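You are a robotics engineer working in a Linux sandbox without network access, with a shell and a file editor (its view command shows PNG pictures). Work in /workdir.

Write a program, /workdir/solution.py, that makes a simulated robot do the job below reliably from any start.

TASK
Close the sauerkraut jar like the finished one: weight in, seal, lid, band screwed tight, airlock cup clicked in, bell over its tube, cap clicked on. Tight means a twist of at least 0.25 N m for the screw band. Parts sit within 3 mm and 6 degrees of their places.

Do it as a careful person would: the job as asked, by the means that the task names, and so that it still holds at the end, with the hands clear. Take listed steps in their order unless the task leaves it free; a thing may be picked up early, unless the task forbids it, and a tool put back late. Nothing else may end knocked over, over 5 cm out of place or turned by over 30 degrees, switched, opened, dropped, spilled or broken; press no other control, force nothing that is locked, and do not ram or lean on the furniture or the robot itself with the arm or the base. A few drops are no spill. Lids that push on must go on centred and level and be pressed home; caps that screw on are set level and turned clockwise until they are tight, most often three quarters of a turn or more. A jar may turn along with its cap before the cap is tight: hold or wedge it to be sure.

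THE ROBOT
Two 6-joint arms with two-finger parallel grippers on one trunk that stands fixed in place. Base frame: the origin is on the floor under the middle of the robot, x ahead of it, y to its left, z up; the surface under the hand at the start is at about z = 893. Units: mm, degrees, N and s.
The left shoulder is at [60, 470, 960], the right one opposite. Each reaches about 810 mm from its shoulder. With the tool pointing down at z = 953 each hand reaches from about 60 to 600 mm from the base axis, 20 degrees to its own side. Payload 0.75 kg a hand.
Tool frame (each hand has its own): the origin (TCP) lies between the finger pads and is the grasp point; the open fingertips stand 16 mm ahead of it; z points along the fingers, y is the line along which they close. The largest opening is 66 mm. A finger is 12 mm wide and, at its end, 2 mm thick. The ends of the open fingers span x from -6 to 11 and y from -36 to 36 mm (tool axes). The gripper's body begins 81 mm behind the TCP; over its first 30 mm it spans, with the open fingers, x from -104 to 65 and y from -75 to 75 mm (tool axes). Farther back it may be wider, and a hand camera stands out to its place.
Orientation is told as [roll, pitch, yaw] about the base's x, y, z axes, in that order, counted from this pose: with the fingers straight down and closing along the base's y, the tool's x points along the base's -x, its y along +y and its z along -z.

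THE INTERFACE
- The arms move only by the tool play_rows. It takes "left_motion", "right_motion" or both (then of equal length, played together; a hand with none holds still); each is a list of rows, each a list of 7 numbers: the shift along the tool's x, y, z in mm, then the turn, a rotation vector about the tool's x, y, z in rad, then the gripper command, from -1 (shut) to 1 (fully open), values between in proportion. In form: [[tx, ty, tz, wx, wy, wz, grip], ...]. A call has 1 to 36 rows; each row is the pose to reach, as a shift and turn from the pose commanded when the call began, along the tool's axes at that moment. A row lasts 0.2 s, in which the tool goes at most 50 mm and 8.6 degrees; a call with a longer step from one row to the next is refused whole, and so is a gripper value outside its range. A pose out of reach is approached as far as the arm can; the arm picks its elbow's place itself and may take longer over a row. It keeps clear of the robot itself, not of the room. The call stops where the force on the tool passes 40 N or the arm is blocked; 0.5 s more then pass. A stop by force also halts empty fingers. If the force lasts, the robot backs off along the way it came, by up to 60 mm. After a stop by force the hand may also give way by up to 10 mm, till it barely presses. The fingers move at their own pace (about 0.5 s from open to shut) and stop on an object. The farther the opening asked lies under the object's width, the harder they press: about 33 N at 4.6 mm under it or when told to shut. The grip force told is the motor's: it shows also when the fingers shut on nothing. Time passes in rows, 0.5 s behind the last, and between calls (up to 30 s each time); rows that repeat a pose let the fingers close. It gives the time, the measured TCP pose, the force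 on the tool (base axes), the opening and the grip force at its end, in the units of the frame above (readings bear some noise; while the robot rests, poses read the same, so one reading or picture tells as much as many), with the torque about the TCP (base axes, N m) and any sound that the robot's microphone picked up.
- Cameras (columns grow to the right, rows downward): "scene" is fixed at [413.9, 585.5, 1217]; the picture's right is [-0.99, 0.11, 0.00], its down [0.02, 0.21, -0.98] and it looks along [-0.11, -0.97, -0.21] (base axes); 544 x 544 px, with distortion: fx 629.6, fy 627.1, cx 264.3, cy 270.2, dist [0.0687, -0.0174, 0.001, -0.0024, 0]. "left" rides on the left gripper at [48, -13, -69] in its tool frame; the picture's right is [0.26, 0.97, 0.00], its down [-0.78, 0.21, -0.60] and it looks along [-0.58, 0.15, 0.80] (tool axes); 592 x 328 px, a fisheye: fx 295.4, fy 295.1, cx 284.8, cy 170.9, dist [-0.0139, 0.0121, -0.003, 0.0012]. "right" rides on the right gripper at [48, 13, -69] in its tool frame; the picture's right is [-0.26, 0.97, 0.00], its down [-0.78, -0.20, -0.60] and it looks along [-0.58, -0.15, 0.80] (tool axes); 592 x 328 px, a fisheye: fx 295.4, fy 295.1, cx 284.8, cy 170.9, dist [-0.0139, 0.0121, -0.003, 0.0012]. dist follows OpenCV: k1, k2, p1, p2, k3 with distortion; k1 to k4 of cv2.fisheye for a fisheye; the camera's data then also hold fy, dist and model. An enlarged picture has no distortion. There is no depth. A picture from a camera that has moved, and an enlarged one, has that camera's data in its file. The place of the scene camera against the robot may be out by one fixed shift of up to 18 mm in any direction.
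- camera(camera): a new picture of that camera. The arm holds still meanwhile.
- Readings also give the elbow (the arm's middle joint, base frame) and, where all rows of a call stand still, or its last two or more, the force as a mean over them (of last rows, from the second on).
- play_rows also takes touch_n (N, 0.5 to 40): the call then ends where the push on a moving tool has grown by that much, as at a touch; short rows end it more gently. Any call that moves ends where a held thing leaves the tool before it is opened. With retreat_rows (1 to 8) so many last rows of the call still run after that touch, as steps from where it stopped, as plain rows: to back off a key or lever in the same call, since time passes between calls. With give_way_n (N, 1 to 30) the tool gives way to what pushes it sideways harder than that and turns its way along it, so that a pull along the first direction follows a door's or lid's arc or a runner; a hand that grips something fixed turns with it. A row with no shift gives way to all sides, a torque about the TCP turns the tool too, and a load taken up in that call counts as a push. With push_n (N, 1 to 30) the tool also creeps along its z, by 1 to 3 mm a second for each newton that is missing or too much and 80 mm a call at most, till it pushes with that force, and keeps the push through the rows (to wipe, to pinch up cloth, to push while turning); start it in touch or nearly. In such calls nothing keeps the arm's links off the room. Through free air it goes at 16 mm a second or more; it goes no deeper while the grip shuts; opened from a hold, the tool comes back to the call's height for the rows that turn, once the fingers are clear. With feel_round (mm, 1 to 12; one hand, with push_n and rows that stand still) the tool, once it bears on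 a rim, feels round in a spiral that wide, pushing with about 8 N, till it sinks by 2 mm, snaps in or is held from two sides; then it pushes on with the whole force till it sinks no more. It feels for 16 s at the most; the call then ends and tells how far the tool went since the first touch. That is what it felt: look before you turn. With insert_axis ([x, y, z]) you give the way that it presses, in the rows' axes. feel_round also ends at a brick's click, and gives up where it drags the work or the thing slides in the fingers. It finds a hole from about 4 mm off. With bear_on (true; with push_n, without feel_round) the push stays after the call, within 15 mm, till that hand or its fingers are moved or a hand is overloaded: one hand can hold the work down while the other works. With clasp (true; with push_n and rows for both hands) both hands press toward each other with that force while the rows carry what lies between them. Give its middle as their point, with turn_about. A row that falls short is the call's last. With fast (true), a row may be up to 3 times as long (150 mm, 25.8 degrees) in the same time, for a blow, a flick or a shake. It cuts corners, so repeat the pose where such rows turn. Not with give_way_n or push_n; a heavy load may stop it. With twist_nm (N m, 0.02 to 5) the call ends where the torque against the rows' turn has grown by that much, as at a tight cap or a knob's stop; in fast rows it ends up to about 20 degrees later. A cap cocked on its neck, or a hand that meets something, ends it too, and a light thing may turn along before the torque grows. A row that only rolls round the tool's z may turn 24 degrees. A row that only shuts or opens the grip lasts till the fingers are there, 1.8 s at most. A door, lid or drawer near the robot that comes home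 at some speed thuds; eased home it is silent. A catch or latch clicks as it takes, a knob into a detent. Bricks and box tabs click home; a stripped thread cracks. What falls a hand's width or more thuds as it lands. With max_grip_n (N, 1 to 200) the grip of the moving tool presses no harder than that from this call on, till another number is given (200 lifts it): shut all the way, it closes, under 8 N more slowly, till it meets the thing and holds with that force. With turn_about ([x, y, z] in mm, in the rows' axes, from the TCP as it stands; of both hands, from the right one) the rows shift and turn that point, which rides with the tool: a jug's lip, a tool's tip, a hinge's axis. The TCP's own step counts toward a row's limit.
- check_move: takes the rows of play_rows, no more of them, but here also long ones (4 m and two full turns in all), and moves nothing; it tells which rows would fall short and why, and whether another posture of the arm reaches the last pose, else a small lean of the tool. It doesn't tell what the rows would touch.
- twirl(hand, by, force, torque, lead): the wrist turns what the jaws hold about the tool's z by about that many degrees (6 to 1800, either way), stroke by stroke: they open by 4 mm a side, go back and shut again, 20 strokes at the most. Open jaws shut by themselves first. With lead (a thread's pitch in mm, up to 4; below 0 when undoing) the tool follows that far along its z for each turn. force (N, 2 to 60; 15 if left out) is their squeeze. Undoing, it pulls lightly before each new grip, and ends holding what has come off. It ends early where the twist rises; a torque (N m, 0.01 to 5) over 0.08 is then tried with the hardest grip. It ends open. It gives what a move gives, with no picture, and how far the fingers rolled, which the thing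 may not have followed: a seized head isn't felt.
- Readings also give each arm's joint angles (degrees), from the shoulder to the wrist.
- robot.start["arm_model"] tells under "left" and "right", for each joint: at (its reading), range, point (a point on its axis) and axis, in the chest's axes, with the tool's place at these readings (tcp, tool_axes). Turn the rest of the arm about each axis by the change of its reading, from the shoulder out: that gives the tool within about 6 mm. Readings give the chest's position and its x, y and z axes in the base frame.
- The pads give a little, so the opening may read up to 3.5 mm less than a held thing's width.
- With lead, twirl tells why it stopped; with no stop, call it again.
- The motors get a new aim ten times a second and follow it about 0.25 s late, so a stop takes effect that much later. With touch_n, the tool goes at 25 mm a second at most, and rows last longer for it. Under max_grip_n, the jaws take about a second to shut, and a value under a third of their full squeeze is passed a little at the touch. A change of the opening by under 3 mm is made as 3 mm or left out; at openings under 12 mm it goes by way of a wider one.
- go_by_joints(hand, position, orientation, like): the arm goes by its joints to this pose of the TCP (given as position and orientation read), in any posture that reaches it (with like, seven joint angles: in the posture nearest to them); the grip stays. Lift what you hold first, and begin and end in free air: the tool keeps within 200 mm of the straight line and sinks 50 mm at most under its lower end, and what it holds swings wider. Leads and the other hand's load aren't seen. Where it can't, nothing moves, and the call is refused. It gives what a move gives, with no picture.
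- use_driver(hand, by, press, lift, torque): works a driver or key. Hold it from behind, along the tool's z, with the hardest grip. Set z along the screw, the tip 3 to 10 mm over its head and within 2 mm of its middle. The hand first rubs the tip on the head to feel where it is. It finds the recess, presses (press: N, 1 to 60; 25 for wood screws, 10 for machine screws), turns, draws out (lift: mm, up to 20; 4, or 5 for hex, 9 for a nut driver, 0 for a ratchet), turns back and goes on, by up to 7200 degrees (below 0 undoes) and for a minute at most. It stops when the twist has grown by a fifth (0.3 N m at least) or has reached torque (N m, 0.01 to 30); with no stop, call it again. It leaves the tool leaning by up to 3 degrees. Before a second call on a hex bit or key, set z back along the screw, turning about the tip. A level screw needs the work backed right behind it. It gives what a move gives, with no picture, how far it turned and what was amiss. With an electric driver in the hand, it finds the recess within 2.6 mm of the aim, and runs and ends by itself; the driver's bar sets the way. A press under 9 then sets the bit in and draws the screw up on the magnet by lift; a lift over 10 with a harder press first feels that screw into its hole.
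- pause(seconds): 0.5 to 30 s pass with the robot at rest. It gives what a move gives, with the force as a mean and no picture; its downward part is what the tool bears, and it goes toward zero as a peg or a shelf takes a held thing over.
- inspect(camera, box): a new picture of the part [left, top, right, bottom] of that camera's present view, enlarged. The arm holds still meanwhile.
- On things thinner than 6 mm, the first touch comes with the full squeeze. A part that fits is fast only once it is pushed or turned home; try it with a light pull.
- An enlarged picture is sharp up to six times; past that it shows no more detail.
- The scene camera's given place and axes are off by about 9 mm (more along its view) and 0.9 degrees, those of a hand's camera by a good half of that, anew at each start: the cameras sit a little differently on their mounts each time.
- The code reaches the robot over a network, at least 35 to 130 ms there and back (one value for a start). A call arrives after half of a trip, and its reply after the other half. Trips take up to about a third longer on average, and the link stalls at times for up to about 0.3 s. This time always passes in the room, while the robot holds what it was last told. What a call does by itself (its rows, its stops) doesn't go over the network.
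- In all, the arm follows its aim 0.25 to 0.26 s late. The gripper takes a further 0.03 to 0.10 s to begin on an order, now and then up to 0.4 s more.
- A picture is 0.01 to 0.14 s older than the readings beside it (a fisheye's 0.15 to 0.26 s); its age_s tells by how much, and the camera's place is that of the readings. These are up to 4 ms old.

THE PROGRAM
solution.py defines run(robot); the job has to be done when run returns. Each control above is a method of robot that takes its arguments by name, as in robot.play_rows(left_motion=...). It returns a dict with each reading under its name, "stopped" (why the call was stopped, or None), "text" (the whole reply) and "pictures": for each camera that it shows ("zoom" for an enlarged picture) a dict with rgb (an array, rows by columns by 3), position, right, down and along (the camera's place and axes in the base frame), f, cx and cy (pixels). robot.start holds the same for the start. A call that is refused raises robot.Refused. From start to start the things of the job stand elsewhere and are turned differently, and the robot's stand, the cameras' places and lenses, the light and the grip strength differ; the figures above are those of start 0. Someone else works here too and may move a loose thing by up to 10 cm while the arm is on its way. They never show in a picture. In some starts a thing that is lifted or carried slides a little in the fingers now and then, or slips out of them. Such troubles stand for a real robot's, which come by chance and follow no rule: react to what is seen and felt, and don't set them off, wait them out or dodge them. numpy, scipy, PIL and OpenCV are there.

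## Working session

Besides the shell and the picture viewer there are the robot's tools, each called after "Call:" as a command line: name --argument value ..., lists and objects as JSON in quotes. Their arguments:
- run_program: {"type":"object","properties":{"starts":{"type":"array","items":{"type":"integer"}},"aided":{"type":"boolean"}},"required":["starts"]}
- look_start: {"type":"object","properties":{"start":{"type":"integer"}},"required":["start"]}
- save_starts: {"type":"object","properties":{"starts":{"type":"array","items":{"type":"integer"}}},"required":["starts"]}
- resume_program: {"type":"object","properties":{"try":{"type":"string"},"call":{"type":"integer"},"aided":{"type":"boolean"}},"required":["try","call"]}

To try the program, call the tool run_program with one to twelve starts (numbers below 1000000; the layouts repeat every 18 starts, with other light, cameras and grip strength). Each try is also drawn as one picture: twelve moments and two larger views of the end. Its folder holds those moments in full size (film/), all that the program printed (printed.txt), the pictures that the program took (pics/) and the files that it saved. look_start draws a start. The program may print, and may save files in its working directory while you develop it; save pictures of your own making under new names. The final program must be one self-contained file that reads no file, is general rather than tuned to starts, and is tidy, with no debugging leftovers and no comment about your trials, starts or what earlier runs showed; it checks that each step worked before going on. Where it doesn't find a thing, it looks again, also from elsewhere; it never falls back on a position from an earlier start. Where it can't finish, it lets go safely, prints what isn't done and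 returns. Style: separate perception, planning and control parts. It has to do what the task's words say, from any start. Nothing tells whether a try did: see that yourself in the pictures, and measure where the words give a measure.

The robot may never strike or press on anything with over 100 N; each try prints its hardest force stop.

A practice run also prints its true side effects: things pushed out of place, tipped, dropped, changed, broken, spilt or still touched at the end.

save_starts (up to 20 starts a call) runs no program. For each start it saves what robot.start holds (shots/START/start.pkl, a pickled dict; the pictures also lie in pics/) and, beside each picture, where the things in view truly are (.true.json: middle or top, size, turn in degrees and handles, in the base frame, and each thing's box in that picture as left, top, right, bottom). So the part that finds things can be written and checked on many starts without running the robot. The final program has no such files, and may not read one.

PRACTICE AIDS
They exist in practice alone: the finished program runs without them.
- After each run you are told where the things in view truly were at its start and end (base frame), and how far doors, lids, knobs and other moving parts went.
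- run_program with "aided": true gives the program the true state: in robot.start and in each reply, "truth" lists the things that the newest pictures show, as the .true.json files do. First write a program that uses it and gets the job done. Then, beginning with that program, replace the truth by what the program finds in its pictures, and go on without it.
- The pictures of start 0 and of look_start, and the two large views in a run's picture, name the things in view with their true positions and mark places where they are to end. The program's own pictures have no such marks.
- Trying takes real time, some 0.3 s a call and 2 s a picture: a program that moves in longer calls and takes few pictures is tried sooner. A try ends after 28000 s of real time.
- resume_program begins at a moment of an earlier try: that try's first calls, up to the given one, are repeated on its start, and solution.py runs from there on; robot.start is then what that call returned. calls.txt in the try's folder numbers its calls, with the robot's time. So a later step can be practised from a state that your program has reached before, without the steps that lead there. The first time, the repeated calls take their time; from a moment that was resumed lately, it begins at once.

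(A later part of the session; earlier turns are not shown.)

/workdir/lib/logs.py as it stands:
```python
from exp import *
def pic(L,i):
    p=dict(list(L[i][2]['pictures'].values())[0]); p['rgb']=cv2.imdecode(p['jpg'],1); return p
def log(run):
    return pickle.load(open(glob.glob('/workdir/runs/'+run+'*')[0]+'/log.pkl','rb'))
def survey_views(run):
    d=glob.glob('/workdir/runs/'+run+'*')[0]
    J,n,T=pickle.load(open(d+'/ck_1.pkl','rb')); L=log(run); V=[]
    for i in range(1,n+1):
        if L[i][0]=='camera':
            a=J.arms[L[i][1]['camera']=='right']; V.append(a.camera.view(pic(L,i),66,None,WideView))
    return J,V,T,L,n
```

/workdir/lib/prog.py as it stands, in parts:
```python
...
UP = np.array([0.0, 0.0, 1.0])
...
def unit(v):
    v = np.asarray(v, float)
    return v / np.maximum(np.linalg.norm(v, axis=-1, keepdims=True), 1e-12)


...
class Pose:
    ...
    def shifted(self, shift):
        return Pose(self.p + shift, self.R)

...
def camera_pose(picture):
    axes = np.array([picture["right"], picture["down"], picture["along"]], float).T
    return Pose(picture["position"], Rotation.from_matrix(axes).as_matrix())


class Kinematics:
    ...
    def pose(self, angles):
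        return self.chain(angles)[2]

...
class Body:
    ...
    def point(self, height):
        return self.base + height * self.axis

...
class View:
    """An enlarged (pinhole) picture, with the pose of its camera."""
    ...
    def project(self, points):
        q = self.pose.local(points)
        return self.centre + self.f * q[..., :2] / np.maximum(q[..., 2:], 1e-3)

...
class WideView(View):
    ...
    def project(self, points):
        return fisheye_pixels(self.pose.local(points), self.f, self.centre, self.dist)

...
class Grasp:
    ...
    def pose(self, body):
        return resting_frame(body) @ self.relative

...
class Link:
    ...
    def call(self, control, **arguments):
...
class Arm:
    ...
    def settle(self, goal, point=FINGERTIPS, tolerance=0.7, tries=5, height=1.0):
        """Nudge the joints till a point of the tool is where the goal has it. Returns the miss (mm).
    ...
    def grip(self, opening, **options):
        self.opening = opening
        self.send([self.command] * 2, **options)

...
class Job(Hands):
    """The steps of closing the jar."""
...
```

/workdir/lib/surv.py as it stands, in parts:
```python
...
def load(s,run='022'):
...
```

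```bash
cd /workdir && d=$(ls -d runs/* | tail -1); cut -c1-200 $d/out.txt | sed -n '/lowered cap/,$p' | head -90
```

```text
[506] lowered cap 186.8 [ 0.69 -1.02  0.2 ] 0.63
[507] ahead [ 0.51 -0.86  0.  ]
[507]    S offset 0 jar [383. -73.] cup-jar [ 0. -2.] t 1 cap-jar [  0.  -3. 130.] t 0 bell-cup [1. 0.] t 1
[508] w 40.1 3.4
[508]    S light jar [383. -73.] cup-jar [ 0. -2.] t 1 cap-jar [  0.  -3. 129.] t 1 bell-cup [1. 0.] t 1
[509]    S slid [ 0.3 -0.7 -1.5] 2.5 None jar [383. -73.] cup-jar [ 0. -2.] t 1 cap-jar [  0.  -2. 129.] t 1 bell-cup [1. 0.] t 1
[510]    S slid [ 0.4 -0.6 -3.8] 3.3 None jar [383. -73.] cup-jar [-1. -1.] t 0 cap-jar [ -1.  -2. 129.] t 0 bell-cup [ 2. -1.] t 1
[511]    S slid [ 0.4 -1.4 -6.7] 2.7 None jar [382. -73.] cup-jar [-1.  0.] t 0 cap-jar [  0.  -1. 130.] t 0 bell-cup [ 2. -2.] t 0
[512]    S slid [  0.5  -1.4 -11.5] 2.9 None jar [382. -73.] cup-jar [-1.  0.] t 0 cap-jar [  0.   0. 130.] t 0 bell-cup [ 2. -2.] t 0
[513]    S open 48.1 jar [382. -73.] cup-jar [-1.  0.] t 0 cap-jar [  0.   0. 130.] t 0 bell-cup [ 2. -2.] t 0
[520]    S gripped jar [382. -73.] cup-jar [0. 0.] t 0 cap-jar [  0.  -1. 129.] t 0 bell-cup [ 1. -2.] t 0
[521]    S offset 3 jar [383. -74.] cup-jar [ 0. -1.] t 1 cap-jar [  0.  -2. 129.] t 1 bell-cup [ 2. -2.] t 1
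[522] w 40.1 3.7
[522]    S light jar [383. -74.] cup-jar [ 0. -2.] t 1 cap-jar [  0.  -2. 130.] t 1 bell-cup [ 2. -1.] t 1
[523]    S slid [ 1.1 -3.  -1.5] 3.0 None jar [383. -73.] cup-jar [-1. -1.] t 0 cap-jar [ -1.  -2. 129.] t 0 bell-cup [ 2. -3.] t 0
[524]    S slid [ 0.9 -3.  -1.6] 3.0 None jar [383. -73.] cup-jar [-1. -1.] t 0 cap-jar [ -1.  -2. 129.] t 0 bell-cup [ 2. -3.] t 0
[525]    S slid [ 0.9 -3.3 -1.9] 2.5 None jar [383. -73.] cup-jar [-1. -1.] t 0 cap-jar [ -1.  -2. 129.] t 0 bell-cup [ 2. -3.] t 0
[526]    S slid [ 0.5 -2.6 -2.2] 2.8 None jar [383. -73.] cup-jar [-1. -1.] t 0 cap-jar [ -1.  -1. 129.] t 0 bell-cup [ 2. -2.] t 0
[527]    S open 48.1 jar [382. -73.] cup-jar [0. 0.] t 0 cap-jar [  0.   0. 130.] t 0 bell-cup [ 2. -3.] t 0
[531]    S gripped jar [382. -73.] cup-jar [0. 0.] t 0 cap-jar [  0.   0. 130.] t 0 bell-cup [ 2. -3.] t 0
[532]    S offset -3 jar [382. -72.] cup-jar [-1.  0.] t 0 cap-jar [ -1.   0. 129.] t 0 bell-cup [ 2. -3.] t 0
[533] w 40.1 3.6
[533]    S light jar [382. -72.] cup-jar [-1.  0.] t 0 cap-jar [ -1.   0. 129.] t 0 bell-cup [ 2. -3.] t 0
[534]    S slid [-0.9  1.5 -3.2] 2.9 None jar [382. -73.] cup-jar [0. 0.] t 0 cap-jar [ -1.   0. 129.] t 0 bell-cup [ 1. -2.] t 0
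[535]    S slid [-1.   1.2 -4.7] 3.1 None jar [382. -73.] cup-jar [0. 0.] t 0 cap-jar [  0.   0. 130.] t 0 bell-cup [ 1. -2.] t 0
[536]    S slid [-1.   1.4 -6.7] 2.9 None jar [382. -73.] cup-jar [0. 0.] t 0 cap-jar [  0.   0. 130.] t 0 bell-cup [ 2. -3.] t 0
[537]    S slid [ -1.    1.4 -10.7] 2.1 None jar [382. -73.] cup-jar [0. 0.] t 0 cap-jar [  0.   0. 130.] t 0 bell-cup [ 2. -3.] t 0
[538]    S open 47.9 jar [382. -73.] cup-jar [0. 0.] t 0 cap-jar [  0.   0. 130.] t 0 bell-cup [ 2. -3.] t 0
[545]    S gripped jar [382. -73.] cup-jar [0. 0.] t 0 cap-jar [  0.   0. 130.] t 0 bell-cup [ 2. -3.] t 0
[546]    S offset 4 jar [383. -73.] cup-jar [-1. -1.] t 0 cap-jar [  0.  -1. 129.] t 0 bell-cup [ 2. -2.] t 0
[547] w 39.8 3.4
[547]    S light jar [383. -73.] cup-jar [-1. -1.] t 0 cap-jar [  0.  -2. 129.] t 0 bell-cup [ 2. -2.] t 0
[548]    S slid [ 1.4 -2.4 -3.5] 3.1 None jar [382. -73.] cup-jar [ 0. -1.] t 0 cap-jar [  0.  -1. 129.] t 0 bell-cup [ 2. -2.] t 0
[549]    S slid [ 1.8 -2.9 -7. ] 2.4 None jar [382. -73.] cup-jar [0. 0.] t 0 cap-jar [  0.   0. 130.] t 0 bell-cup [ 2. -3.] t 0
[550]    S slid [  1.2  -2.5 -12.6] 1.2 None jar [382. -73.] cup-jar [0. 0.] t 0 cap-jar [  0.   0. 131.] t 0 bell-cup [ 2. -3.] t 0
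[551]    S slid [  1.8  -3.  -14.7] 0.6 None jar [382. -73.] cup-jar [0. 0.] t 0 cap-jar [  0.   0. 130.] t 0 bell-cup [ 2. -3.] t 0
[552]    S open 47.0 jar [382. -73.] cup-jar [0. 0.] t 0 cap-jar [  0.   0. 130.] t 0 bell-cup [ 2. -3.] t 0
[558]    S gripped jar [382. -73.] cup-jar [0. 0.] t 0 cap-jar [  0.   0. 130.] t 0 bell-cup [ 2. -3.] t 0
[559]    S offset -4 jar [382. -72.] cup-jar [-1.  1.] t 1 cap-jar [ -1.   1. 129.] t 1 bell-cup [ 2. -3.] t 1
[560] w 39.2 3.7
[560]    S light jar [382. -72.] cup-jar [-1.  1.] t 1 cap-jar [ -1.   1. 129.] t 1 bell-cup [ 2. -3.] t 1
[561]    S slid [-1.2  2.5 -0.2] 3.5 None jar [382. -72.] cup-jar [-1.  0.] t 1 cap-jar [ -1.   1. 129.] t 1 bell-cup [ 2. -2.] t 1
[562]    S slid [-1.5  2.4 -0.9] 3.0 None jar [382. -72.] cup-jar [-1.  0.] t 1 cap-jar [ -1.   1. 129.] t 1 bell-cup [ 2. -2.] t 1
[563]    S slid [-1.2  1.6 -3.7] 2.3 None jar [382. -73.] cup-jar [-1.  0.] t 0 cap-jar [ -1.   0. 129.] t 0 bell-cup [ 2. -2.] t 0
[564]    S slid [-1.4  2.  -7.6] 1.7 None jar [382. -73.] cup-jar [0. 0.] t 0 cap-jar [  0.   0. 130.] t 0 bell-cup [ 1. -3.] t 0
[565]    S open 47.2 jar [382. -73.] cup-jar [0. 0.] t 0 cap-jar [  0.   0. 130.] t 0 bell-cup [ 1. -3.] t 0
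[576] seat cap [0.11 0.26 1.52] 0.5 0.97 0.74 150
[576] pressing right 18.0
[579] aim jar [1.5  2.42 1.19] tilt 0.38 sup 0.89 0.75 225 [0.07 0.06 0.12]
[581] aim jar [-1.11 -0.65 -0.32] tilt 0.29 sup 0.86 0.68 281 [0.06 0.05 0.09]
[589] press cap 4 [-0.02  0.07 -0.76] [7.5, 8.8, 10.4] None
[590] press cap 8 [-1.01 -0.59 -0.95] [2.8, 4.2, 8.6] None
[591] press cap 12 [-1.65 -1.39 -0.82] [3.0, 2.1, 10.6] None
[592] press cap 16 [-1.48 -1.22 -0.91] [4.7, 5.2, 17.7] None
[593] EVENT play_rows ['heard: snap'] None
[593] press cap 20 [-2.34 -2.39 -1.57] [3.2, 2.2, 18.6] None
[596] CHECKPOINT 8 596
[596] TIME 984.8 1017.8 wall 223.48 cpu 4.68 table 893.3
[596]   ERR jar [-0.54 -1.09  1.02] [0. 0. 1.] tilt 0
[596]   TRUE cap [-1. -1.] z [185. 197.] tilt 0 yaw -163.0
[597] UNDONE []
[597] TIME 984.8 1022.0 wall 225.25 cpu 4.73 table 893.3
[597]   ERR jar [-0.54 -1.09  1.02] [0. 0. 1.] tilt 0
[597]   TRUE weight [1. 0.] z [ 90. 116.] tilt 0 yaw 97.0
[597]   TRUE seal [0. 1.] z [118. 127.] tilt 0 yaw -141.0
[597]   TRUE lid [-1. -1.] z [122. 144.] tilt 0 yaw 160.0
[597]   TRUE band [0. 0.] z [113. 132.] tilt 0 yaw 34.0
[597]   TRUE cup [-1. -1.] z [130. 195.] tilt 0 yaw 64.0
[597]   TRUE bell [ 1. -3.] z [153. 184.] tilt 0 yaw 34.0
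[597]   TRUE cap [-1. -1.] z [185. 197.] tilt 0 yaw -163.0
```

```bash
cd /workdir && python3 - <<'E'
import sys; sys.path.insert(0,'/workdir/lib')
from logs import *
import collections
L=pickle.load(open('runs/051_start53/log.pkl','rb'))
c=collections.Counter()
for k,e in enumerate(L):
    T={NAMES.get(t['name']):t for t in (e[2].get('truth') or [])}
    if 'bell' in T and 'cup' in T and k+469>523:
        c[tuple(T['cup']['centre'][:2]),tuple(T['bell']['centre'][:2])]+=1
for k,v in sorted(c.items()): print(k,np.array(k[1])-k[0],v)
print(T['bell'],T['cup'])
E
```

```text
((380.0, -76.0), (381.0, -78.0)) [ 1. -2.] 1
((380.0, -75.0), (382.0, -77.0)) [ 2. -2.] 1
((380.0, -74.0), (382.0, -77.0)) [ 2. -3.] 1
((381.0, -74.0), (383.0, -76.0)) [ 2. -2.] 5
((381.0, -73.0), (383.0, -75.0)) [ 2. -2.] 1
((381.0, -72.0), (383.0, -75.0)) [ 2. -3.] 2
((381.0, -72.0), (383.0, -74.0)) [ 2. -2.] 2
((381.0, -71.0), (383.0, -74.0)) [ 2. -3.] 2
((382.0, -74.0), (384.0, -77.0)) [ 2. -3.] 2
((382.0, -74.0), (384.0, -76.0)) [ 2. -2.] 4
((382.0, -73.0), (383.0, -76.0)) [ 1. -3.] 26
((382.0, -73.0), (383.0, -75.0)) [ 1. -2.] 2
((382.0, -73.0), (384.0, -76.0)) [ 2. -3.] 25
{'name': 'airlock bell', 'centre': [383.0, -76.0, 1061.0], 'size': [21.0, 21.0, 31.0], 'yaw': 34.0, 'tilt': 0, 'foot_top_z': [1046.0, 1077.0]} {'name': 'airlock cup', 'centre': [381.0, -74.0, 1055.0], 'size': [34.0, 34.0, 65.0], 'yaw': 64.0, 'tilt': 0, 'foot_top_z': [1023.0, 1088.0]}
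```

```bash
cd /workdir && sed -n 1,330p src/c_perception.py
```

```text
# ================================================================ perception

class View:
    """An enlarged (pinhole) picture, with the pose of its camera."""

    def __init__(self, picture, pose, white=1.0):
        self.rgb = np.asarray(picture["rgb"], np.uint8)
        self.f, self.centre = picture["f"], np.array([picture["cx"], picture["cy"]])
        self.pose, self.white = pose, white
        self.size = np.array(self.rgb.shape[1::-1])
        self.smooth = cv2.GaussianBlur(self.rgb.astype(np.float32), (0, 0), 0.9)
        self.maps = {}

    def project(self, points):
        q = self.pose.local(points)
        return self.centre + self.f * q[..., :2] / np.maximum(q[..., 2:], 1e-3)

    def rays(self, pixels):
        q = (np.asarray(pixels, float) - self.centre) / self.f
        return unit(np.concatenate([q, np.ones(q.shape[:-1] + (1,))], -1)) @ self.pose.R.T

    def inside(self, pixels, margin=0):
        return np.all((pixels >= margin) & (pixels <= self.size - 1 - margin), axis=-1)

    def sample(self, image, pixels):
        pixels = np.asarray(pixels, np.float32)
        return cv2.remap(image, pixels[..., 0], pixels[..., 1], cv2.INTER_LINEAR, borderMode=cv2.BORDER_REPLICATE)

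    def cast(self):
        """The picture's colour cast, from its bright, nearly grey pixels; None if it has too few."""
        pixels = self.smooth[::4, ::4].reshape(-1, 3)
        top = pixels.max(1)
        grey = pixels[(top > 110) & (top < 248) & (pixels.min(1) > 0.75 * top)]
        return np.median(grey / grey.mean(1, keepdims=True), axis=0) if len(grey) > 1500 else None

    def likeness(self, colour):
        """Per pixel, from 0 to 1, how well it fits a part's colour."""
        if "hsv" not in self.maps:
            balanced = np.minimum(self.smooth / (255 * self.white), 0.98 / np.max(self.white))
            self.maps["hsv"] = cv2.cvtColor(balanced.astype(np.float32), cv2.COLOR_RGB2HSV)
        if colour not in self.maps:
            hue, saturation, value = COLOURS[colour]
            h, s, v = cv2.split(self.maps["hsv"])
            fit = within(s, *saturation, 0.35 * saturation[0] or 0.08) * within(np.minimum(v, 1), *value, 0.08)
            if hue:
                off_hue = np.abs((h - np.mean(hue) + 180) % 360 - 180) - np.ptp(hue) / 2
                glaring = (self.smooth.max(-1) > 246) * within(s, 0.25, 1, 0.1) * within(off_hue, -180, 10, 6)
                fit = np.maximum(fit * within(off_hue, -180, 0, 6), 0.7 * glaring)
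            self.maps[colour] = fit.astype(np.float32)
        return self.maps[colour]

    def washed_out(self, pixels, normals):
        """Whether the picture is burnt white on both sides of these edge points."""
        sides = self.sample(self.smooth, pixels[:, None] + np.array([-3, 3])[:, None] * normals[:, None])
        return sides.min((1, 2)) > 236


class WideView(View):
    """A whole fisheye picture."""

    def __init__(self, picture, pose, white=1.0):
        super().__init__(picture, pose, white)
        self.dist = picture["dist"]

    def project(self, points):
        return fisheye_pixels(self.pose.local(points), self.f, self.centre, self.dist)

    def rays(self, pixels):
        q = (np.asarray(pixels, float) - self.centre) / self.f
        angle = bent = np.linalg.norm(q, axis=-1, keepdims=True)
        for _ in range(3):
            angle = bent / fisheye_gain(angle, self.dist)
        return np.concatenate([unit(q) * np.sin(angle), np.cos(angle)], -1) @ self.pose.R.T

    def shown(self):
        """The pixels that are clear of the fingers."""
        return ~self.covered([self.fingers], 2)

    def read(self, image, points):
        """An image's values where these points (rows by columns by 3) fall in it; zero outside it."""
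        pixels = self.project(points).astype(np.float32)
        return cv2.remap(image.astype(np.float32), pixels[..., 0], pixels[..., 1], cv2.INTER_LINEAR)

    def covered(self, things, grow):
        """The pixels that these things cover, or nearly."""
        grid = np.mgrid[:self.size[0]:3, :self.size[1]:3].T + 1
        rays, depth = self.rays(grid.reshape(-1, 2)), np.full(grid.size // 2, np.inf)
        for thing in things:
            depth = np.minimum(depth, thing.depth(self.pose.p[None], rays, clear=True))
        mask = cv2.dilate(np.isfinite(depth).reshape(grid.shape[:2]).astype(np.uint8), np.ones((2 * grow + 1,) * 2))
        return np.kron(mask, np.ones((3, 3), np.uint8))[:self.size[1], :self.size[0]] > 0


def fisheye_gain(angle, dist):
    square = np.minimum(angle, 1.2) ** 2
    return 1 + square * (dist[0] + square * (dist[1] + square * (dist[2] + square * dist[3])))


def fisheye_pixels(points, f, centre, dist):
    off_axis = np.hypot(points[..., 0], points[..., 1]) + 1e-9
    angle = np.arctan2(off_axis, points[..., 2])
    return centre + points[..., :2] * (f * angle * fisheye_gain(angle, dist) / off_axis)[..., None]


def within(x, low, high, soft):
    return np.clip(np.minimum(x - low, high - x) / soft + 1, 0, 1)


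class Blocks:
    """Convex blocks, each given by its corners."""

    def __init__(self, pose, blocks):
        self.planes = [ConvexHull(pose.apply(corners)).equations - (0, 0, 0, 0.7) for corners in blocks]

    def contains(self, points):
        return np.any([np.all(points @ planes[:, :3].T + planes[:, 3] < 0, axis=-1) for planes in self.planes], axis=0)

    def depth(self, origins, directions, clear=False):
        depth = np.full(len(directions), np.inf)
        for planes in self.planes:
            slope = directions @ planes[:, :3].T
            t = -(origins @ planes[:, :3].T + planes[:, 3]) / np.where(np.abs(slope) < 1e-9, 1e-9, slope)
            enter, leave = np.where(slope < 0, t, 0).max(1), np.where(slope >= 0, t, np.inf).min(1)
            depth = np.where(enter < leave, np.minimum(depth, enter), depth)
        return depth


def nearest(things, eye, directions, clear=False):
    """How far rays go before one of these things stops them."""
    return np.min([np.full(len(directions), np.inf)] + [thing.depth(eye[None], directions, clear) for thing in things], axis=0)


class Outline:
    """The edge points of a body that a view should show."""

    def __init__(self, view, body, others, spacing=7):
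        frame, eye = body.frame(), view.pose.p
        step = max(0.7, spacing * np.linalg.norm(body.point(body.height) - eye) / view.f)
        rows = []
        for shape in body.shapes:
            points, tangents, outward, faces, contour = shape.edges(frame.local(eye), step)
            rows.append((frame.apply(points), tangents @ frame.R.T, outward @ frame.R.T,
                         np.array(shape.colours, "U8")[faces], contour))
        points, tangents, outward, colours, contour = (np.concatenate(part) for part in zip(*rows))
        pixels = view.project(points)
        along = unit(view.project(points + 0.01 * tangents) - pixels)
        normals = np.c_[-along[:, 1], along[:, 0]]
        normals *= np.where(np.sum(normals * (view.project(points + 0.01 * outward) - pixels), 1) < 0, -1, 1)[:, None]
        lifted = points + 0.25 * outward - eye
        keep = view.inside(pixels, 4) & (view.pose.local(points)[:, 2] > 10)
        keep &= nearest([body, *others], eye, unit(lifted)) > np.linalg.norm(lifted, axis=1) - 0.3
        border = contour & np.isinf(body.depth(eye[None], view.rays(pixels + 3 * normals), clear=True))
        self.points, self.pixels, self.normals, self.colours, self.border = (
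            part[keep] for part in (points, pixels, normals, colours, border))


def edge_peaks(view, pixels, normals, reach, faint=0.035):
    """Edges that cross the lines through these pixels: offsets (px), trust from 0 to 1, and the lines' pixels."""
    steps = np.arange(-reach - 2, reach + 3)
    lines = pixels[:, None] + steps[None, :, None] * normals[:, None]
    along = np.c_[-normals[:, 1], normals[:, 0]][:, None]
    strips = [np.log(view.sample(view.smooth, lines + k * along) + 20) for k in (-3, -1.5, 0, 1.5, 3)]
    mean = np.mean(strips, axis=0)
    contrast = np.linalg.norm(mean[:, 2:] - mean[:, :-2], axis=2)
    sideways = np.linalg.norm(strips[4] - strips[0], axis=2)[:, 1:-1] / 3
    strength = np.maximum(contrast - sideways, 0) * view.inside(lines[:, 1:-1], 1)
    before, here, after = strength[:, :-2], strength[:, 1:-1], strength[:, 2:]
    offsets = steps[2:-2] + np.clip(0.5 * (before - after) / np.minimum(before - 2 * here + after, -1e-6), -1, 1)
    return offsets, ((here >= before) & (here > after)) * here ** 2 / (here ** 2 + faint ** 2), lines[:, 2:-2]


def likeliest(offsets, trust):
    """Of the edges on each line, the best one near the line's middle."""
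    reach = offsets.shape[1] // 2
    best = np.argmax(trust * np.exp(-0.5 * (np.arange(-reach, reach + 1) / (0.6 * reach)) ** 2), axis=1)
    rows = np.arange(len(best))
    return offsets[rows, best], trust[rows, best]


def find_edges(view, outline, reach):
    """For each outline point, the offset to the likeliest edge of the right colour, and the trust in it."""
    faint = np.where(outline.colours == "ice", 0.018, 0.035)[:, None]
    offsets, trust, lines = edge_peaks(view, outline.pixels, outline.normals, reach, faint)
    for colour in set(outline.colours) - {"glass"}:
        rows, floor = outline.colours == colour, 0.6 if colour == "ice" else 0.1
        inner, outer = (view.sample(view.likeness(colour), lines[rows] + k * outline.normals[rows][:, None])
                        for k in (-3, 3))
        trust[rows] *= np.where(outline.border[rows][:, None], (floor + (1 - floor) * inner) * (1 - 0.6 * outer),
                                0.6 * (floor + (1 - floor) * np.maximum(inner, outer)))
    return likeliest(offsets, trust)


def offset_rates(view, points, normals):
    """How fast each point's picture moves along its normal (px) as the point moves (mm)."""
    q = view.pose.local(points)
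    rates = np.c_[normals, -np.sum(normals * q[:, :2], 1) / q[:, 2]] * view.f / q[:, 2:]
    return rates @ view.pose.R.T


def robust_step(rates, offsets, trust, reach, prior, back):
    """The change of parameters that best explains edge offsets, and its covariance."""
    change, noise = np.zeros(rates.shape[1]), 0.7 + 0.6 * reach
    for scale in (reach, 0.6 * reach, 0.4 * reach, 0.3 * reach):
        weight = trust / (1 + ((offsets - rates @ change) / scale) ** 2) ** 2 / noise ** 2
        matrix = rates.T @ (rates * weight[:, None]) + prior
        change = np.linalg.solve(matrix, rates.T @ (weight * offsets) + prior @ back)
    return change, np.linalg.inv(matrix)


class Fit(Body):
    """A body as found in a view, with the share of its outline that the picture bears out."""
    support, score, seen, cov = 0.0, 0.0, 0, 1e4 * np.eye(5)

    def good(self, support=0.45):
        """Support counts the silhouette alone, score all edges."""
        return self.seen >= 20 and (self.support > support or self.score > max(support, 0.5))


class Doubt:
    """How far a guess may be off: shifts (mm) along some axes and turns (degrees) about them."""

    def __init__(self, shift, tilt, axes=np.eye(3)):
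        self.shift = axes @ np.diag(np.broadcast_to(shift, 3) ** -2.0) @ axes.T
        self.tilt = axes @ np.diag(np.radians(np.broadcast_to(tilt, 3)) ** -2.0) @ axes.T

    def weights(self, sideways):
        return block_diag(self.shift, sideways.T @ self.tilt @ sideways)


def refine(view, guess, doubt, others=(), start=None, reaches=(16, 12, 8, 6, 4, 3, 3)):
    """Fit a body's pose to the edges in a view. The guess serves as a prior."""
    fit = Fit(guess.shapes, (start or guess).base, (start or guess).axis)
    for reach in reaches:
        outline = Outline(view, fit, others)
        if len(outline.points) < 12:
            return Fit(fit.shapes, fit.base, fit.axis)
        offsets, trust = find_edges(view, outline, reach)
        pivot, sideways = fit.pivot(), np.array(across(fit.axis)).T
        rates = offset_rates(view, outline.points, outline.normals)
        rates = np.c_[rates, np.cross(outline.points - pivot, rates) @ sideways]
        back = np.r_[guess.pivot() - pivot, np.cross(fit.axis, guess.axis) @ sideways]
        change, cov = robust_step(rates, offsets, trust, reach, doubt.weights(sideways), back)
        moved = fit.placed(pivot + change[:3], turn(sideways @ change[3:]) @ fit.axis)
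        fit = Fit(moved.shapes, moved.base, moved.axis)
        good = np.minimum(trust / 0.35, 1) * (np.abs(offsets - rates @ change) < 1.5)
        telling = np.where(view.washed_out(outline.pixels, outline.normals), 0.25, 1.0)
        fit.seen, fit.score, fit.cov = int(outline.border.sum()), np.average(good, weights=telling), cov
        fit.support = np.average(good, weights=telling * outline.border) if fit.seen >= 12 else fit.score
    return fit


def best_fit(view, guess, doubt, others=(), start=None, thorough=False):
    """Fit a body; if the fit is weak, or where asked, also from some places nearby."""
    scale = view.f / np.linalg.norm(guess.middle() - view.pose.p)
    reach = int(np.clip(3.5 * scale, 12, 26))
    best = refine(view, guess, doubt, others, start, (reach, 3 * reach // 4, reach // 2, 6, 4, 3, 3))
    if thorough or best.support < 0.6:
        along = unit(guess.middle() - view.pose.p)
        for way in (best.axis, unit(np.cross(best.axis, along) + 1e-6), 1.5 * along):
            for side in (-2, 2):
                fit = refine(view, guess, doubt, others, Body(best.shapes, best.base + side * way, best.axis), (8, 6, 4, 3, 3))
                best = max(best, fit, key=lambda entry: entry.score)
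    return best


def acquire(view, guess, others=(), within_mm=25.0, scales=(0.88, 0.94, 1, 1.06, 1.13)):
    """Slide the body's silhouette over the picture to where its colours are; returns the match and the body there."""
    cell, eye = 6, view.pose.p
    count = view.size[0] // cell
    distance = np.linalg.norm(guess.middle() - eye)
    reach = int(np.ceil(within_mm * view.f / distance / cell))
    pad = min(reach, count // 3)

    def grid(margin):
        return view.rays((np.mgrid[-margin:count + margin, -margin:count + margin].T.reshape(-1, 2) + 0.5) * cell - 0.5)

    shown, rays = (nearest(others, eye, grid(0)) > distance).reshape(count, count), grid(pad)
    shifts = np.mgrid[-reach:reach + 1, -reach:reach + 1].T
    best = (-np.inf, guess)
    for scale in scales:
        body = Body(guess.shapes, guess.base + (scale - 1) * (guess.middle() - eye), guess.axis)
        colours, score = body.colours_seen(eye, rays), 0
        for colour in set(colours) - {"", "white", "glass"}:
            mask = (colours == colour).reshape(count + 2 * pad, -1).astype(np.float32)
            rim = cv2.dilate(mask, np.ones((7, 7))) - mask
            fit = cv2.resize(view.likeness(colour)[:count * cell, :count * cell], (count, count),
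                             interpolation=cv2.INTER_AREA)
            for evidence, template in ((2 * fit - 1, mask), (-fit, rim)):
                padded = np.pad(evidence * shown, reach + pad).astype(np.float32)
                score = score + cv2.matchTemplate(padded, template, cv2.TM_CCORR)
        score = score - 0.05 * np.abs(score).max() * (np.sum(shifts ** 2, -1) / reach ** 2 + ((scale - 1) / 0.15) ** 2)
        at = np.unravel_index(np.argmax(score), score.shape)
        if score[at] > best[0]:
            moved = eye + view.rays(view.project(body.middle()) + cell * shifts[at]) * distance * scale
            best = (score[at], Body(guess.shapes, body.base + moved - body.middle(), guess.axis))
    return best


def find_among(view, guesses, doubt, others, within_mm):
    """Fit a body that lies roughly like one of these guesses."""
    found = sorted(((*acquire(view, guess, others, within_mm, (0.95, 1, 1.05)), guess) for guess in guesses),
                   key=lambda entry: -entry[0])
    return max((best_fit(view, guess, doubt, others, start) for _, start, guess in found[:3]), key=lambda fit: fit.score)


def find_load(view, trust):
    """Fit the thing in the fingers, which may have slid along the pads and turned about the line between them.

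    Its distance from the camera is hard to tell. Unless it has plainly slid, only a share (trust) of that change is taken."""
    guess, others, axes, pad = view.load.carried(view.tool), [view.fingers], view.tool.R, view.tool.apply(PAD)
    clear = guess.shapes[0].clear
    fit = best_fit(view, guess, Doubt((3, 0.7, 3), (2, 6, 2), axes), others, thorough=clear)
    if not fit.good(0.7) or apart(fit, guess):
        doubt = Doubt((8, 0.7, 8), (2, 15, 2), axes)
        turned = [guess.carried(Pose().turned(spin(axes[:, 1], by), pad)) for by in (0, -8, 8, -16, 16)]
        fits = [refine(view, guess, doubt, others, Body(start.shapes, start.base + slid * UP, start.axis))
                for start in turned for slid in (0, -4.5, 4.5)] if clear else [find_among(view, turned, doubt, others, 12)]
        fit = max([fit] + fits, key=lambda entry: entry.score)
    show(view, fit, others, "held")
    height = (pad - guess.base) @ guess.axis
    shift, ray = fit.point(height) - guess.point(height), unit(guess.point(height) - view.pose.p)
    if np.linalg.norm(np.cross(shift, ray)) < 1.5:
        fit.base -= (1 - trust) * (shift @ ray) * ray
    return fit


def apart(a, b):
```

```bash
cd /workdir && sed -n 330,720p src/c_perception.py
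```

```text
def apart(a, b):
    """Whether two placings of a body differ by more than a picture's noise."""
    return np.linalg.norm(a.base - b.base) > 1.5 or angle_between(a.axis, b.axis) > 3


def seated(name, fit, jar):
    """Whether a part, as seen, lies in its place on the jar, or will once it is pressed or screwed down."""
    offset, (aside, askew) = fit.base - jar.point(RESTS[name]), SEAT_PLAY[name]
    return fit.good(0.55) and fit.tilt() < askew and np.hypot(*offset[:2]) < aside and -9 < offset[2] < 1 + askew / 2


def presence(view, body, others):
    """How much of a body's silhouette has the body's colours; it tends to one where little of it is in sight."""
    pixels = np.mgrid[:view.size[0]:4, :view.size[1]:4].T.reshape(-1, 2)
    rays, eye = view.rays(pixels), view.pose.p
    colours = body.colours_seen(eye, rays)
    colours[nearest(others, eye, rays) < body.depth(eye[None], rays, clear=True)] = ""
    likeness = [view.likeness(colour)[tuple(pixels[colours == colour].T[::-1])] for colour in set(colours) - {"", "white", "glass"}]
    return float((np.concatenate([[], *likeness]).sum() + 30) / (sum(map(len, likeness)) + 30))


def plan_view(views, images, cells, height, blank):
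    """The mean of these images over the views, on a level plane; it tends to blank where few views show a cell."""
    points, total, count = np.dstack([cells, np.full(cells.shape[:2], height)]), 0.5 * blank, 0.5
    for view, image in zip(views, images):
        total, count = total + view.read(image * view.shown, points), count + view.read(view.shown, points)
    return (total / count).astype(np.float32)


def contrast(image, inner, outer):
    """For each pixel, the image's mean under one mask less its mean under another."""
    return cv2.filter2D(image, -1, (inner / inner.sum() - outer / outer.sum()).astype(np.float32))


def find_table_edges(views, cells, table):
    """The lines round the table's top, which is the palest and brightest area; none if too little of it shows."""
    values = [view.smooth.max(-1) for view in views]
    pale = [view.likeness("table") * (value > 0.72 * np.percentile(value[view.shown], 80)) for view, value in zip(views, values)]
    top = ndimage.binary_opening(plan_view(views, pale, cells, table, 0.0) > 0.72, iterations=2)
    return ConvexHull(cells[top]).equations if top.sum() > 2000 else np.zeros((0, 3))


def likely_places(views, name, cells, table):
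    """Where a thing may stand on the table, going by patches of its colour; the likeliest place first."""
    colour, height, radius = PATCHES[name]
    share = plan_view(views, [view.likeness(colour) for view in views], cells, table + height, 0.0)
    bare = plan_view(views, [view.likeness("table") for view in views], cells, table + height, 0.5)
    gap = np.hypot(*np.mgrid[-16:17, -16:17]) * (cells[1, 0, 0] - cells[0, 0, 0])
    round_it = (gap > 1.2 * radius + 8) & (gap < 1.2 * radius + 22)
    score = contrast(share, gap < radius, round_it) * cv2.filter2D(bare, -1, round_it / round_it.sum())
    peaks = (score == ndimage.maximum_filter(score, 11)) & (score > 0.1)
    return [np.r_[place, table + height] for place in cells[peaks][np.argsort(-score[peaks])]]


def find_waffle_iron(views, cells, table):
    """The waffle iron as blocks, or None. It is as pale as the table, so it is found by its dark handle."""
    cells = ndimage.zoom(cells, (2, 2, 1), order=1)
    values = [view.smooth.max(-1) for view in views]
    values = [np.minimum(value / np.percentile(value[view.shown], 80), 0.7) for view, value in zip(views, values)]
    light = plan_view(views, values, cells, table + HANDLE_HEIGHT, 0.5)
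    best, grid = (0.1, None), (cells[1, 0, 0] - cells[0, 0, 0]) * np.mgrid[-28:29, -28:29].transpose(1, 2, 0)
    for heading in range(0, 360, 2):
        gap = np.linalg.norm((grid @ spin(UP, heading)[:2, :2])[:, :, None] - HANDLE_LINE, axis=-1).min(-1)
        score = contrast(light, (gap > 10) & (gap < 16), gap < 5)
        at = np.unravel_index(np.argmax(score), score.shape)
        if score[at] > best[0]:
            best = (score[at], Pose((*cells[at], table), spin(UP, heading)))
    trace("iron", best[0], best[1] and best[1].p, best[1] and heading_of(best[1].R[:, 0]))
    return best[1] and Blocks(best[1], WAFFLE_IRON)


def map_table(views, cells, heights, table, known):
    """Which cells over the table are filled by things other than the known ones.

    A cell is free where the bare table is seen through it, and whatever fills a cell stands on the table."""
    iron = find_waffle_iron(views, cells, table)
    points = np.stack(np.broadcast_arrays(cells[..., :1], cells[..., 1:], table + heights), -1)
    bare, coloured = np.zeros((2, *points.shape[:3]), np.float32)
    for view in views:
        shown = view.shown & ~view.covered([*known, iron] if iron else known, 2)
        votes = shown * (view.likeness("table") - view.likeness("coloured"))
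        votes = view.read(votes, points.reshape(len(points), -1, 3)).reshape(bare.shape)
        bare, coloured = bare + (votes > 0.5), coloured + (votes < -0.5)
    tally = np.cumsum(np.where((coloured >= 2) & (bare <= 0.2 * coloured), 1, -1), axis=2)
    tall = ndimage.grey_opening(np.where(tally.max(2) > 0, np.argmax(tally, axis=2) + 1, 0), size=5)
    filled = np.arange(len(heights)) < ndimage.grey_dilation(tall, size=3)[..., None]
    return filled | (iron.contains(points) if iron else False)


def fit_mount(shots, mount):
    """Where a hand's camera sits, from (view, opening) pairs of its fingertips; also the share of edges found."""
    counts = (14, 1, 5, 14)
    runs = np.diff(FINGER_OUTLINE, axis=0)
    line = np.concatenate([corner + run * ((np.arange(n) + 0.5) / n)[:, None]
                           for corner, run, n in zip(FINGER_OUTLINE, runs, counts)])
    tangents = np.concatenate(both_fingers(np.repeat(runs, counts, axis=0), 0))
    sides = np.repeat([1, -1], len(line))[:, None]

    def outline(view, opening, pose):
        view.pose = pose
        points = np.concatenate(both_fingers(line, opening))
        pixels = view.project(points)
        along = unit(view.project(points + 0.01 * tangents) - pixels)
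        return points, pixels, np.c_[-along[:, 1], along[:, 0]] * sides

    def darker_inside(view, pixels, normals, distance):
        inner, outer = (np.log(view.sample(view.smooth, pixels + k * normals).max(-1) + 20) for k in (-distance, distance))
        return np.clip(outer - inner, -0.6, 0.6) * view.inside(pixels, distance)

    shifts = np.mgrid[-18:18.1:1.5, -18:18.1:1.5, -15:16:3].reshape(3, -1).T
    score = 0
    for view, opening in shots:
        points, _, normals = outline(view, opening, mount)
        score = score + darker_inside(view, view.project(points - shifts[:, None]), normals, 8).mean(1)
    pose, prior = mount.shifted(shifts[np.argmax(score)]), np.diag(np.r_[6, 6, 6, np.radians([0.4, 0.4, 0.4])] ** -2)
    for reach in (14, 10, 6, 4, 3, 3):
        rows = []
        for view, opening in shots:
            points, pixels, normals = outline(view, opening, pose)
            offsets, trust, lines = edge_peaks(view, pixels, normals, reach)
            offsets, trust = likeliest(offsets, trust * np.clip(darker_inside(view, lines, normals[:, None], 3) / 0.4, 0, 1))
            rates = offset_rates(view, points, normals)
            rows.append((-np.c_[rates, np.cross(points - pose.p, rates)], offsets, trust))
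        rates, offsets, trust = (np.concatenate(part) for part in zip(*rows))
        change, _ = robust_step(rates, offsets, trust, reach, prior, np.r_[mount.p - pose.p, turn_of(mount.R @ pose.R.T)])
        pose = Pose(pose.p + change[:3], turn(change[3:]) @ pose.R)
    return pose, float(np.mean((trust > 0.4) & (np.abs(offsets) < 1.5)))


class Camera:
    """A hand's camera: its lens, its place on the tool, and the errors of the arm that carries it."""

    def __init__(self, start, hand, kinematics):
        self.lens, self.kinematics = start["pictures"][hand], kinematics
        self.size = np.array(np.shape(self.lens["rgb"])[1::-1])
        self.nominal = read_pose(start, hand).inverse() @ camera_pose(self.lens)
        self.fitted = self.nominal
        self.errors = np.zeros(9)
        self.casts, self.mount_support = [], 0.0

    @property
    def offsets(self):
        """What each joint's reading lacks (degrees)."""
        return self.errors[:6]

    @property
    def mount(self):
        return self.fitted.turned(turn(np.radians(self.errors[6:])), FINGERTIPS)

    def white(self):
        return np.median(self.casts, axis=0) if self.casts else 1.0

    def pixels(self, tool, points):
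        """Where points fall in the fisheye picture."""
        lens = self.lens
        return fisheye_pixels((tool @ self.mount).local(points), lens["f"], (lens["cx"], lens["cy"]), lens["dist"])

    def box(self, tool, points):
        """A square of the picture, clear of its far sides, that holds as much of these points as it can."""
        pixels = self.pixels(tool, points)
        low = np.array([self.size[0] / 2 - 0.72 * self.size[1], 0])
        first, last = (np.clip(p, low, self.size - low) for p in (pixels.min(0) - 4, pixels.max(0) + 4))
        side = int(np.clip(np.max(last - first), 64, self.size[1]))
        corner = np.clip((first + last - side) / 2, low, self.size - low - side).astype(int)
        return [*corner.tolist(), *(corner + side).tolist()]

    def share_in_sight(self, tool, points, hiders):
        """The share of these points that are well inside the picture with nothing in front of them."""
        off_centre, eye = np.abs(self.pixels(tool, points) - self.size / 2), (tool @ self.mount).p
        clear = nearest(hiders, eye, unit(points - eye), clear=True) > np.linalg.norm(points - eye, axis=1)
        return float(np.mean(clear & np.all(off_centre < np.array([0.65, 0.46]) * self.size[1], axis=1)))

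    def view(self, picture, opening, load, kind=View):
        view = kind(picture, None, self.white())
        view.angles = self.kinematics.solve(camera_pose(picture) @ self.nominal.inverse())[0]
        view.camera, view.opening, view.load = self, opening, load
        return self.locate(view)

    def locate(self, view):
        """Give a view the pose that follows from the present calibration."""
        view.tool = self.kinematics.pose(view.angles + self.offsets)
        view.pose, view.fingers = view.tool @ self.mount, Blocks(view.tool, both_fingers(FINGER_BLOCK, view.opening))
        return view


class Calibration:
    """Estimates the arms' errors, the table's height and the places of upright things from all sightings of them."""
    ERROR_SD = np.array([1.0, 0.8, 0.8, 2.0, 2.0, 2.0, 0.3, 0.3, 0.3])

    def __init__(self, cameras, table):
        self.cameras, self.first_table, self.table = cameras, table, table
        self.marks, self.heights, self.sightings = [], [], []

    def new_mark(self, point, height, height_sd):
        """A fixed point of a thing, at about this height over the table."""
        self.marks.append(np.array(point, float))
        self.heights.append((height, height_sd))
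        return len(self.marks) - 1

    def add(self, mark, view, fit, upright=True):
        R, distance = view.pose.R, np.linalg.norm(fit.pivot() - view.pose.p)
        cov = R.T @ (2 * fit.cov[:3, :3]) @ R + (0.5 ** 2 + (0.003 * distance) ** 2) * np.eye(3)
        point = view.pose.local(fit.pivot())
        cov += 0.008 ** 2 * np.outer(point, point)
        tilt = 2 * np.trace(fit.cov[3:, 3:]) + np.radians(0.4) ** 2 if upright else 1e6
        self.sightings.append((view.camera, view.angles, mark, point, R.T @ fit.axis, cov, tilt))

    def solve(self, rounds=1):
        first = 9 * len(self.cameras) + 1
        for _ in range(rounds):
            size = first + 3 * len(self.marks)
            prior = np.r_[np.tile(self.ERROR_SD, len(self.cameras)), 4.0, np.full(size - first, 100.0)] ** -2.0
            matrix, pull = np.diag(prior), np.zeros(size)
            pull[:first] = prior[:first] * np.r_[-np.ravel([c.errors for c in self.cameras]), self.first_table - self.table]
            for k, (mark, (height, sd)) in enumerate(zip(self.marks, self.heights)):
                at, rate = [first - 1, first + 3 * k + 2], np.array([-1.0, 1.0])
                matrix[np.ix_(at, at)] += np.outer(rate, rate) / sd ** 2
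                pull[at] -= rate * (mark[2] - self.table - height) / sd ** 2
            for camera, angles, mark, point, axis, cov, tilt in self.sightings:
                points, axes, tool = camera.kinematics.chain(angles + camera.offsets)
                pose = tool @ camera.mount
                point, axis = pose.apply(point), pose.R @ axis
                spins, pivots = np.radians(np.r_[axes, tool.R.T]), np.r_[points, [tool.apply(FINGERTIPS)] * 3]
                rates = np.c_[np.r_[np.cross(spins, point - pivots).T, np.cross(spins, axis).T[:2]], -np.eye(5, 3)]
                miss, weight = np.r_[point - self.marks[mark], axis[:2]], np.eye(5) / tilt
                weight[:3, :3] = np.linalg.inv(pose.R @ cov @ pose.R.T)
                weight /= 1 + miss @ weight @ miss / 12
                at = np.r_[9 * self.cameras.index(camera) + np.arange(9), first + 3 * mark + np.arange(3)]
                matrix[np.ix_(at, at)] += rates.T @ weight @ rates
                pull[at] -= rates.T @ weight @ miss
            change = np.linalg.solve(matrix, pull)
            for k, camera in enumerate(self.cameras):
                camera.errors += change[9 * k:9 * k + 9]
            self.table += change[first - 1]
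            for mark, shift in zip(self.marks, change[first:].reshape(-1, 3)):
                mark += shift


class Scene:
    """Where the things are, kept up to date from the hands' pictures."""

    def __init__(self, cameras, table):
        self.calibration = Calibration(cameras, table)
        self.shapes, self.bodies, self.marks, self.fitted = dict(SHAPES), {}, {}, {}
        self.edges = np.zeros((0, 3))

    @property
    def table(self):
        return self.calibration.table

    def forget(self, name):
        self.marks.pop(name, None)
        return self.bodies.pop(name, None)

    def jar_shapes(self, without=None):
        """The jar with the parts that are on it. Those that lie loose inside are no guide to its place."""
        return SHAPES["jar"] + [SHAPES[part][0].raised(foot) for part, foot in self.fitted.items()
                                if part not in ("weight", "bell", without)]

    def add_to_jar(self, name, height):
        """From now on a part counts as a piece of the jar, with its foot at this height."""
        self.forget(name)
        self.fitted[name] = height
        self.reshape_jar()

    def take_from_jar(self, name):
        if self.fitted.pop(name, None):
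            self.reshape_jar()

    def reshape_jar(self):
        self.shapes["jar"] = self.jar_shapes()
        if "jar" in self.bodies:
            self.bodies["jar"] = Body(self.shapes["jar"], self.forget("jar").base)

    def perched(self, body):
        """Whether a loose part lies high over the table, that is, on the jar."""
        return body.base[2] > self.table + 60

    def leeway(self, camera):
        """How far (mm) off a thing may appear to a camera, going by how well its arm is known so far."""
        return max(10.0, 40.0 - 4 * sum(sighting[0] is camera for sighting in self.calibration.sightings))

    def hiders(self, view, name, near):
        """What may hide a thing at a place from a view."""
        eye, things = view.pose.p, [view.fingers] + ([view.load.carried(view.tool).opaque()] if view.load else [])
        for other, body in self.bodies.items():
            aside = np.linalg.norm(np.cross(body.middle() - eye, unit(near.middle() - eye)))
            if other != name and aside < body.radius + near.radius + (body.height + near.height) / 2 + 10:
                things.append(Body(self.jar_shapes(name), body.base) if other == "jar" else body)
        return things

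    def in_sight(self, view, name, body):
        """Whether a wide view shows a body near its middle, with nothing known in front of it."""
        pixel, ray = view.project(body.pivot()), body.pivot() - view.pose.p
        return bool(view.inside(pixel, 18) and abs(pixel[0] - view.size[0] / 2) < 0.62 * view.size[1]
                    and nearest(self.hiders(view, name, body), view.pose.p, unit(ray)[None])[0] > np.linalg.norm(ray) < 520)

    def overhang(self, point):
        """How far (mm) beyond the table's edge a point lies."""
        return np.max(self.edges @ np.r_[point[:2], 1], initial=0.0)

    def candidates(self, views, name, cells):
        """The likely places of a thing that are not taken by another; those beyond the table's edge come last."""
        return sorted((place for place in likely_places(views, name, cells, self.table)
                       if all(np.linalg.norm((place - body.middle())[:2]) > body.radius + 8 for body in self.bodies.values())),
                      key=self.overhang)

    def measure(self, view, name, guess, spread):
        """Fit a thing that is within spread (mm) of a guess."""
        others, scales = self.hiders(view, name, guess), (1,) if name == "cup" else (0.88, 0.94, 1, 1.06, 1.13)
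        starts = [guess] + ([acquire(view, guess, others, spread, scales)[1]] if spread > 3 else [])
        doubt = Doubt((spread, spread, 1.5), (1, 1, 8)) if guess.lies() else Doubt(spread, 1.5 if name == "jar" else 4)
        fit = max((best_fit(view, guess, doubt, others, start, thorough=name == "cup") for start in starts),
                  key=lambda entry: entry.score)
        show(view, fit, others, name)
        return fit

    def find_on_jar(self, view, name, jar):
        """Fit a part that should lie in its place on the jar, but may have come to rest higher or askew."""
        seat = jar.point(self.fitted.get(name, RESTS[name]))
        fit = self.measure(view, name, Body(SUNK_BELL if name == "bell" else SHAPES[name], seat), 3)
        if not fit.good(0.6):
            raised = Body(SHAPES[name], seat + 5 * UP)
            guesses = [raised] + [raised.turned(spin(level(heading), tilt)) for tilt in (14, 28) for heading in range(0, 360, 45)]
            others = self.hiders(view, name, raised)
            fit = max(fit, find_among(view, guesses, Doubt(12, 12), others, 25), key=lambda entry: entry.score)
            show(view, fit, others, "askew " + name)
        sight = unit(fit.base - view.pose.p)
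        fit.base += sight * np.clip((seat - fit.base)[:2] @ sight[:2] / (sight[:2] @ sight[:2] + 0.1), -3, 3)
        return fit

    def identify(self, view, name, place):
        """Fit a thing that may rest on the table near a place, standing or, if it is the cup, lying."""
        shapes, leeway = self.shapes[name], self.leeway(view.camera)
        guesses = [Body(shapes, (*place[:2], self.table)).upper_part()]
        if name == "cup":
            lying = [Body(shapes, place - 38 * level(heading), level(heading)) for heading in range(0, 360, 10)]
            found = [acquire(view, guess, self.hiders(view, name, guess), 25, (1,)) for guess in lying]
            best = int(np.argmax([match for match, _ in found]))
            guesses = [found[k % 36][1] for k in (best, best + 18)]
            guesses = [Body(shapes, guess.base + (place[2] - guess.base[2]) * UP, guess.axis) for guess in guesses]
        return max((self.measure(view, name, guess, leeway + 8) for guess in guesses), key=lambda fit: fit.score)

    def on_table(self, view, fit):
        """Whether a fit is good and has its thing resting on the table."""
        lowest = fit.middle()[2] - fit.radius if fit.lies() else fit.base[2]
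        return (fit.good(0.5 if fit.lies() else 0.6) and abs(lowest - self.table) < self.leeway(view.camera)
                and self.overhang(fit.middle()) < 12)

    def record(self, name, view, fit):
        """Take in a sighting. A thing on the table serves as a landmark; once it has been moved, as a new one."""
        if self.perched(fit):
            self.bodies[name] = Body(self.shapes[name], fit.base, fit.axis)
            return
        body = Body(self.shapes[name], fit.base, fit.axis).placed(fit.pivot(), fit.axis * (1, 1, 0) if fit.lies() else UP)
        if name not in self.marks or np.linalg.norm(self.bodies[name].pivot() - fit.pivot()) > 1.2 * self.leeway(view.camera) - 6:
            height = body.radius if body.lies() else (body.pivot() - body.base)[2]
            self.marks[name] = self.calibration.new_mark(fit.pivot(), height, 1.0 if name == "jar" else 0.3)
        self.bodies[name] = body
        self.calibration.add(self.marks[name], view, fit, not body.lies())
        self.calibration.solve(2)
        for other, mark in self.marks.items():
            self.bodies[other] = self.bodies[other].placed(self.calibration.marks[mark], self.bodies[other].axis)

    def local(self, body, view, fit):
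        """A body as it lies for the arm in the posture of this view, which counts most nearby."""
        before = view.pose
        pivot = (view.camera.locate(view).pose @ before.inverse()).apply(fit.pivot())
        gain = np.linalg.inv(1.05 * np.eye(3) + 2 * fit.cov[:3, :3])
        return body.placed(body.pivot() + gain @ (pivot - body.pivot()), body.axis)
```

```bash
cd /workdir && cat > lib/exp2.py <<'E'
import prog, exp, pickle
from prog import *
def state(J,tag):
    R=J.link.robot; T=R.truth; c=np.array(T['airlock cup']['centre']); j=np.array(T['sauerkraut jar']['centre'])
    R.p('   S',tag,'jar',j[:2],'cup-jar',(c-j)[:2],'t',T['airlock cup']['tilt'],'cap-jar',(np.array(T['dust cap']['centre'])-j),'t',T['dust cap']['tilt'],'bell-cup',(np.array(T['airlock bell']['centre'])-c)[:2],'t',T['airlock bell']['tilt'])
shots=[]
def shot(J,tag,arm):
    lens=J.link.start['pictures']['scene']; jar=J.bodies['jar']
    v=View(lens,camera_pose(lens)); px=v.project([jar.point(-25),jar.point(200)]); side=int(abs(px[0,1]-px[1,1])); c=np.clip(px.mean(0)-side/2,0,544-side).astype(int)
    p=J.link.call('inspect',camera='scene',box=[*c.tolist(),*(c+side).tolist()])['pictures']['zoom']
    shots.append((tag,p,jar,arm.pose,dict(J.link.robot.truth),lens)); pickle.dump(shots,open('shots.pkl','wb')); state(J,tag)
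old=prog.Job.line_up
def line_up(self,arm,axes,jar):
    r=old(self,arm,axes,jar); shot(self,'before',arm); shot(self,'before',arm); return r
prog.Job.line_up=line_up
def ease(self,arm):
    home=arm.pose; ahead=np.cross(unit(home.R[:,1]*(1,1,0)),UP)
    R=self.link.robot; R.p('ahead',ahead); shot(self,'hooked',arm)
    for d in (-1,-2,-3,-4,-5,-6,-4,-3,-2):
        arm.settle(home.shifted(d*ahead),tolerance=0.4,height=0.3); shot(self,'offset %d %s'%(d,np.round(arm.pose.p-home.p,1)),arm)
    arm.grip(arm.width+8); shot(self,'open',arm)
prog.Job.ease_off=ease
E
```

```text
(no output)
```

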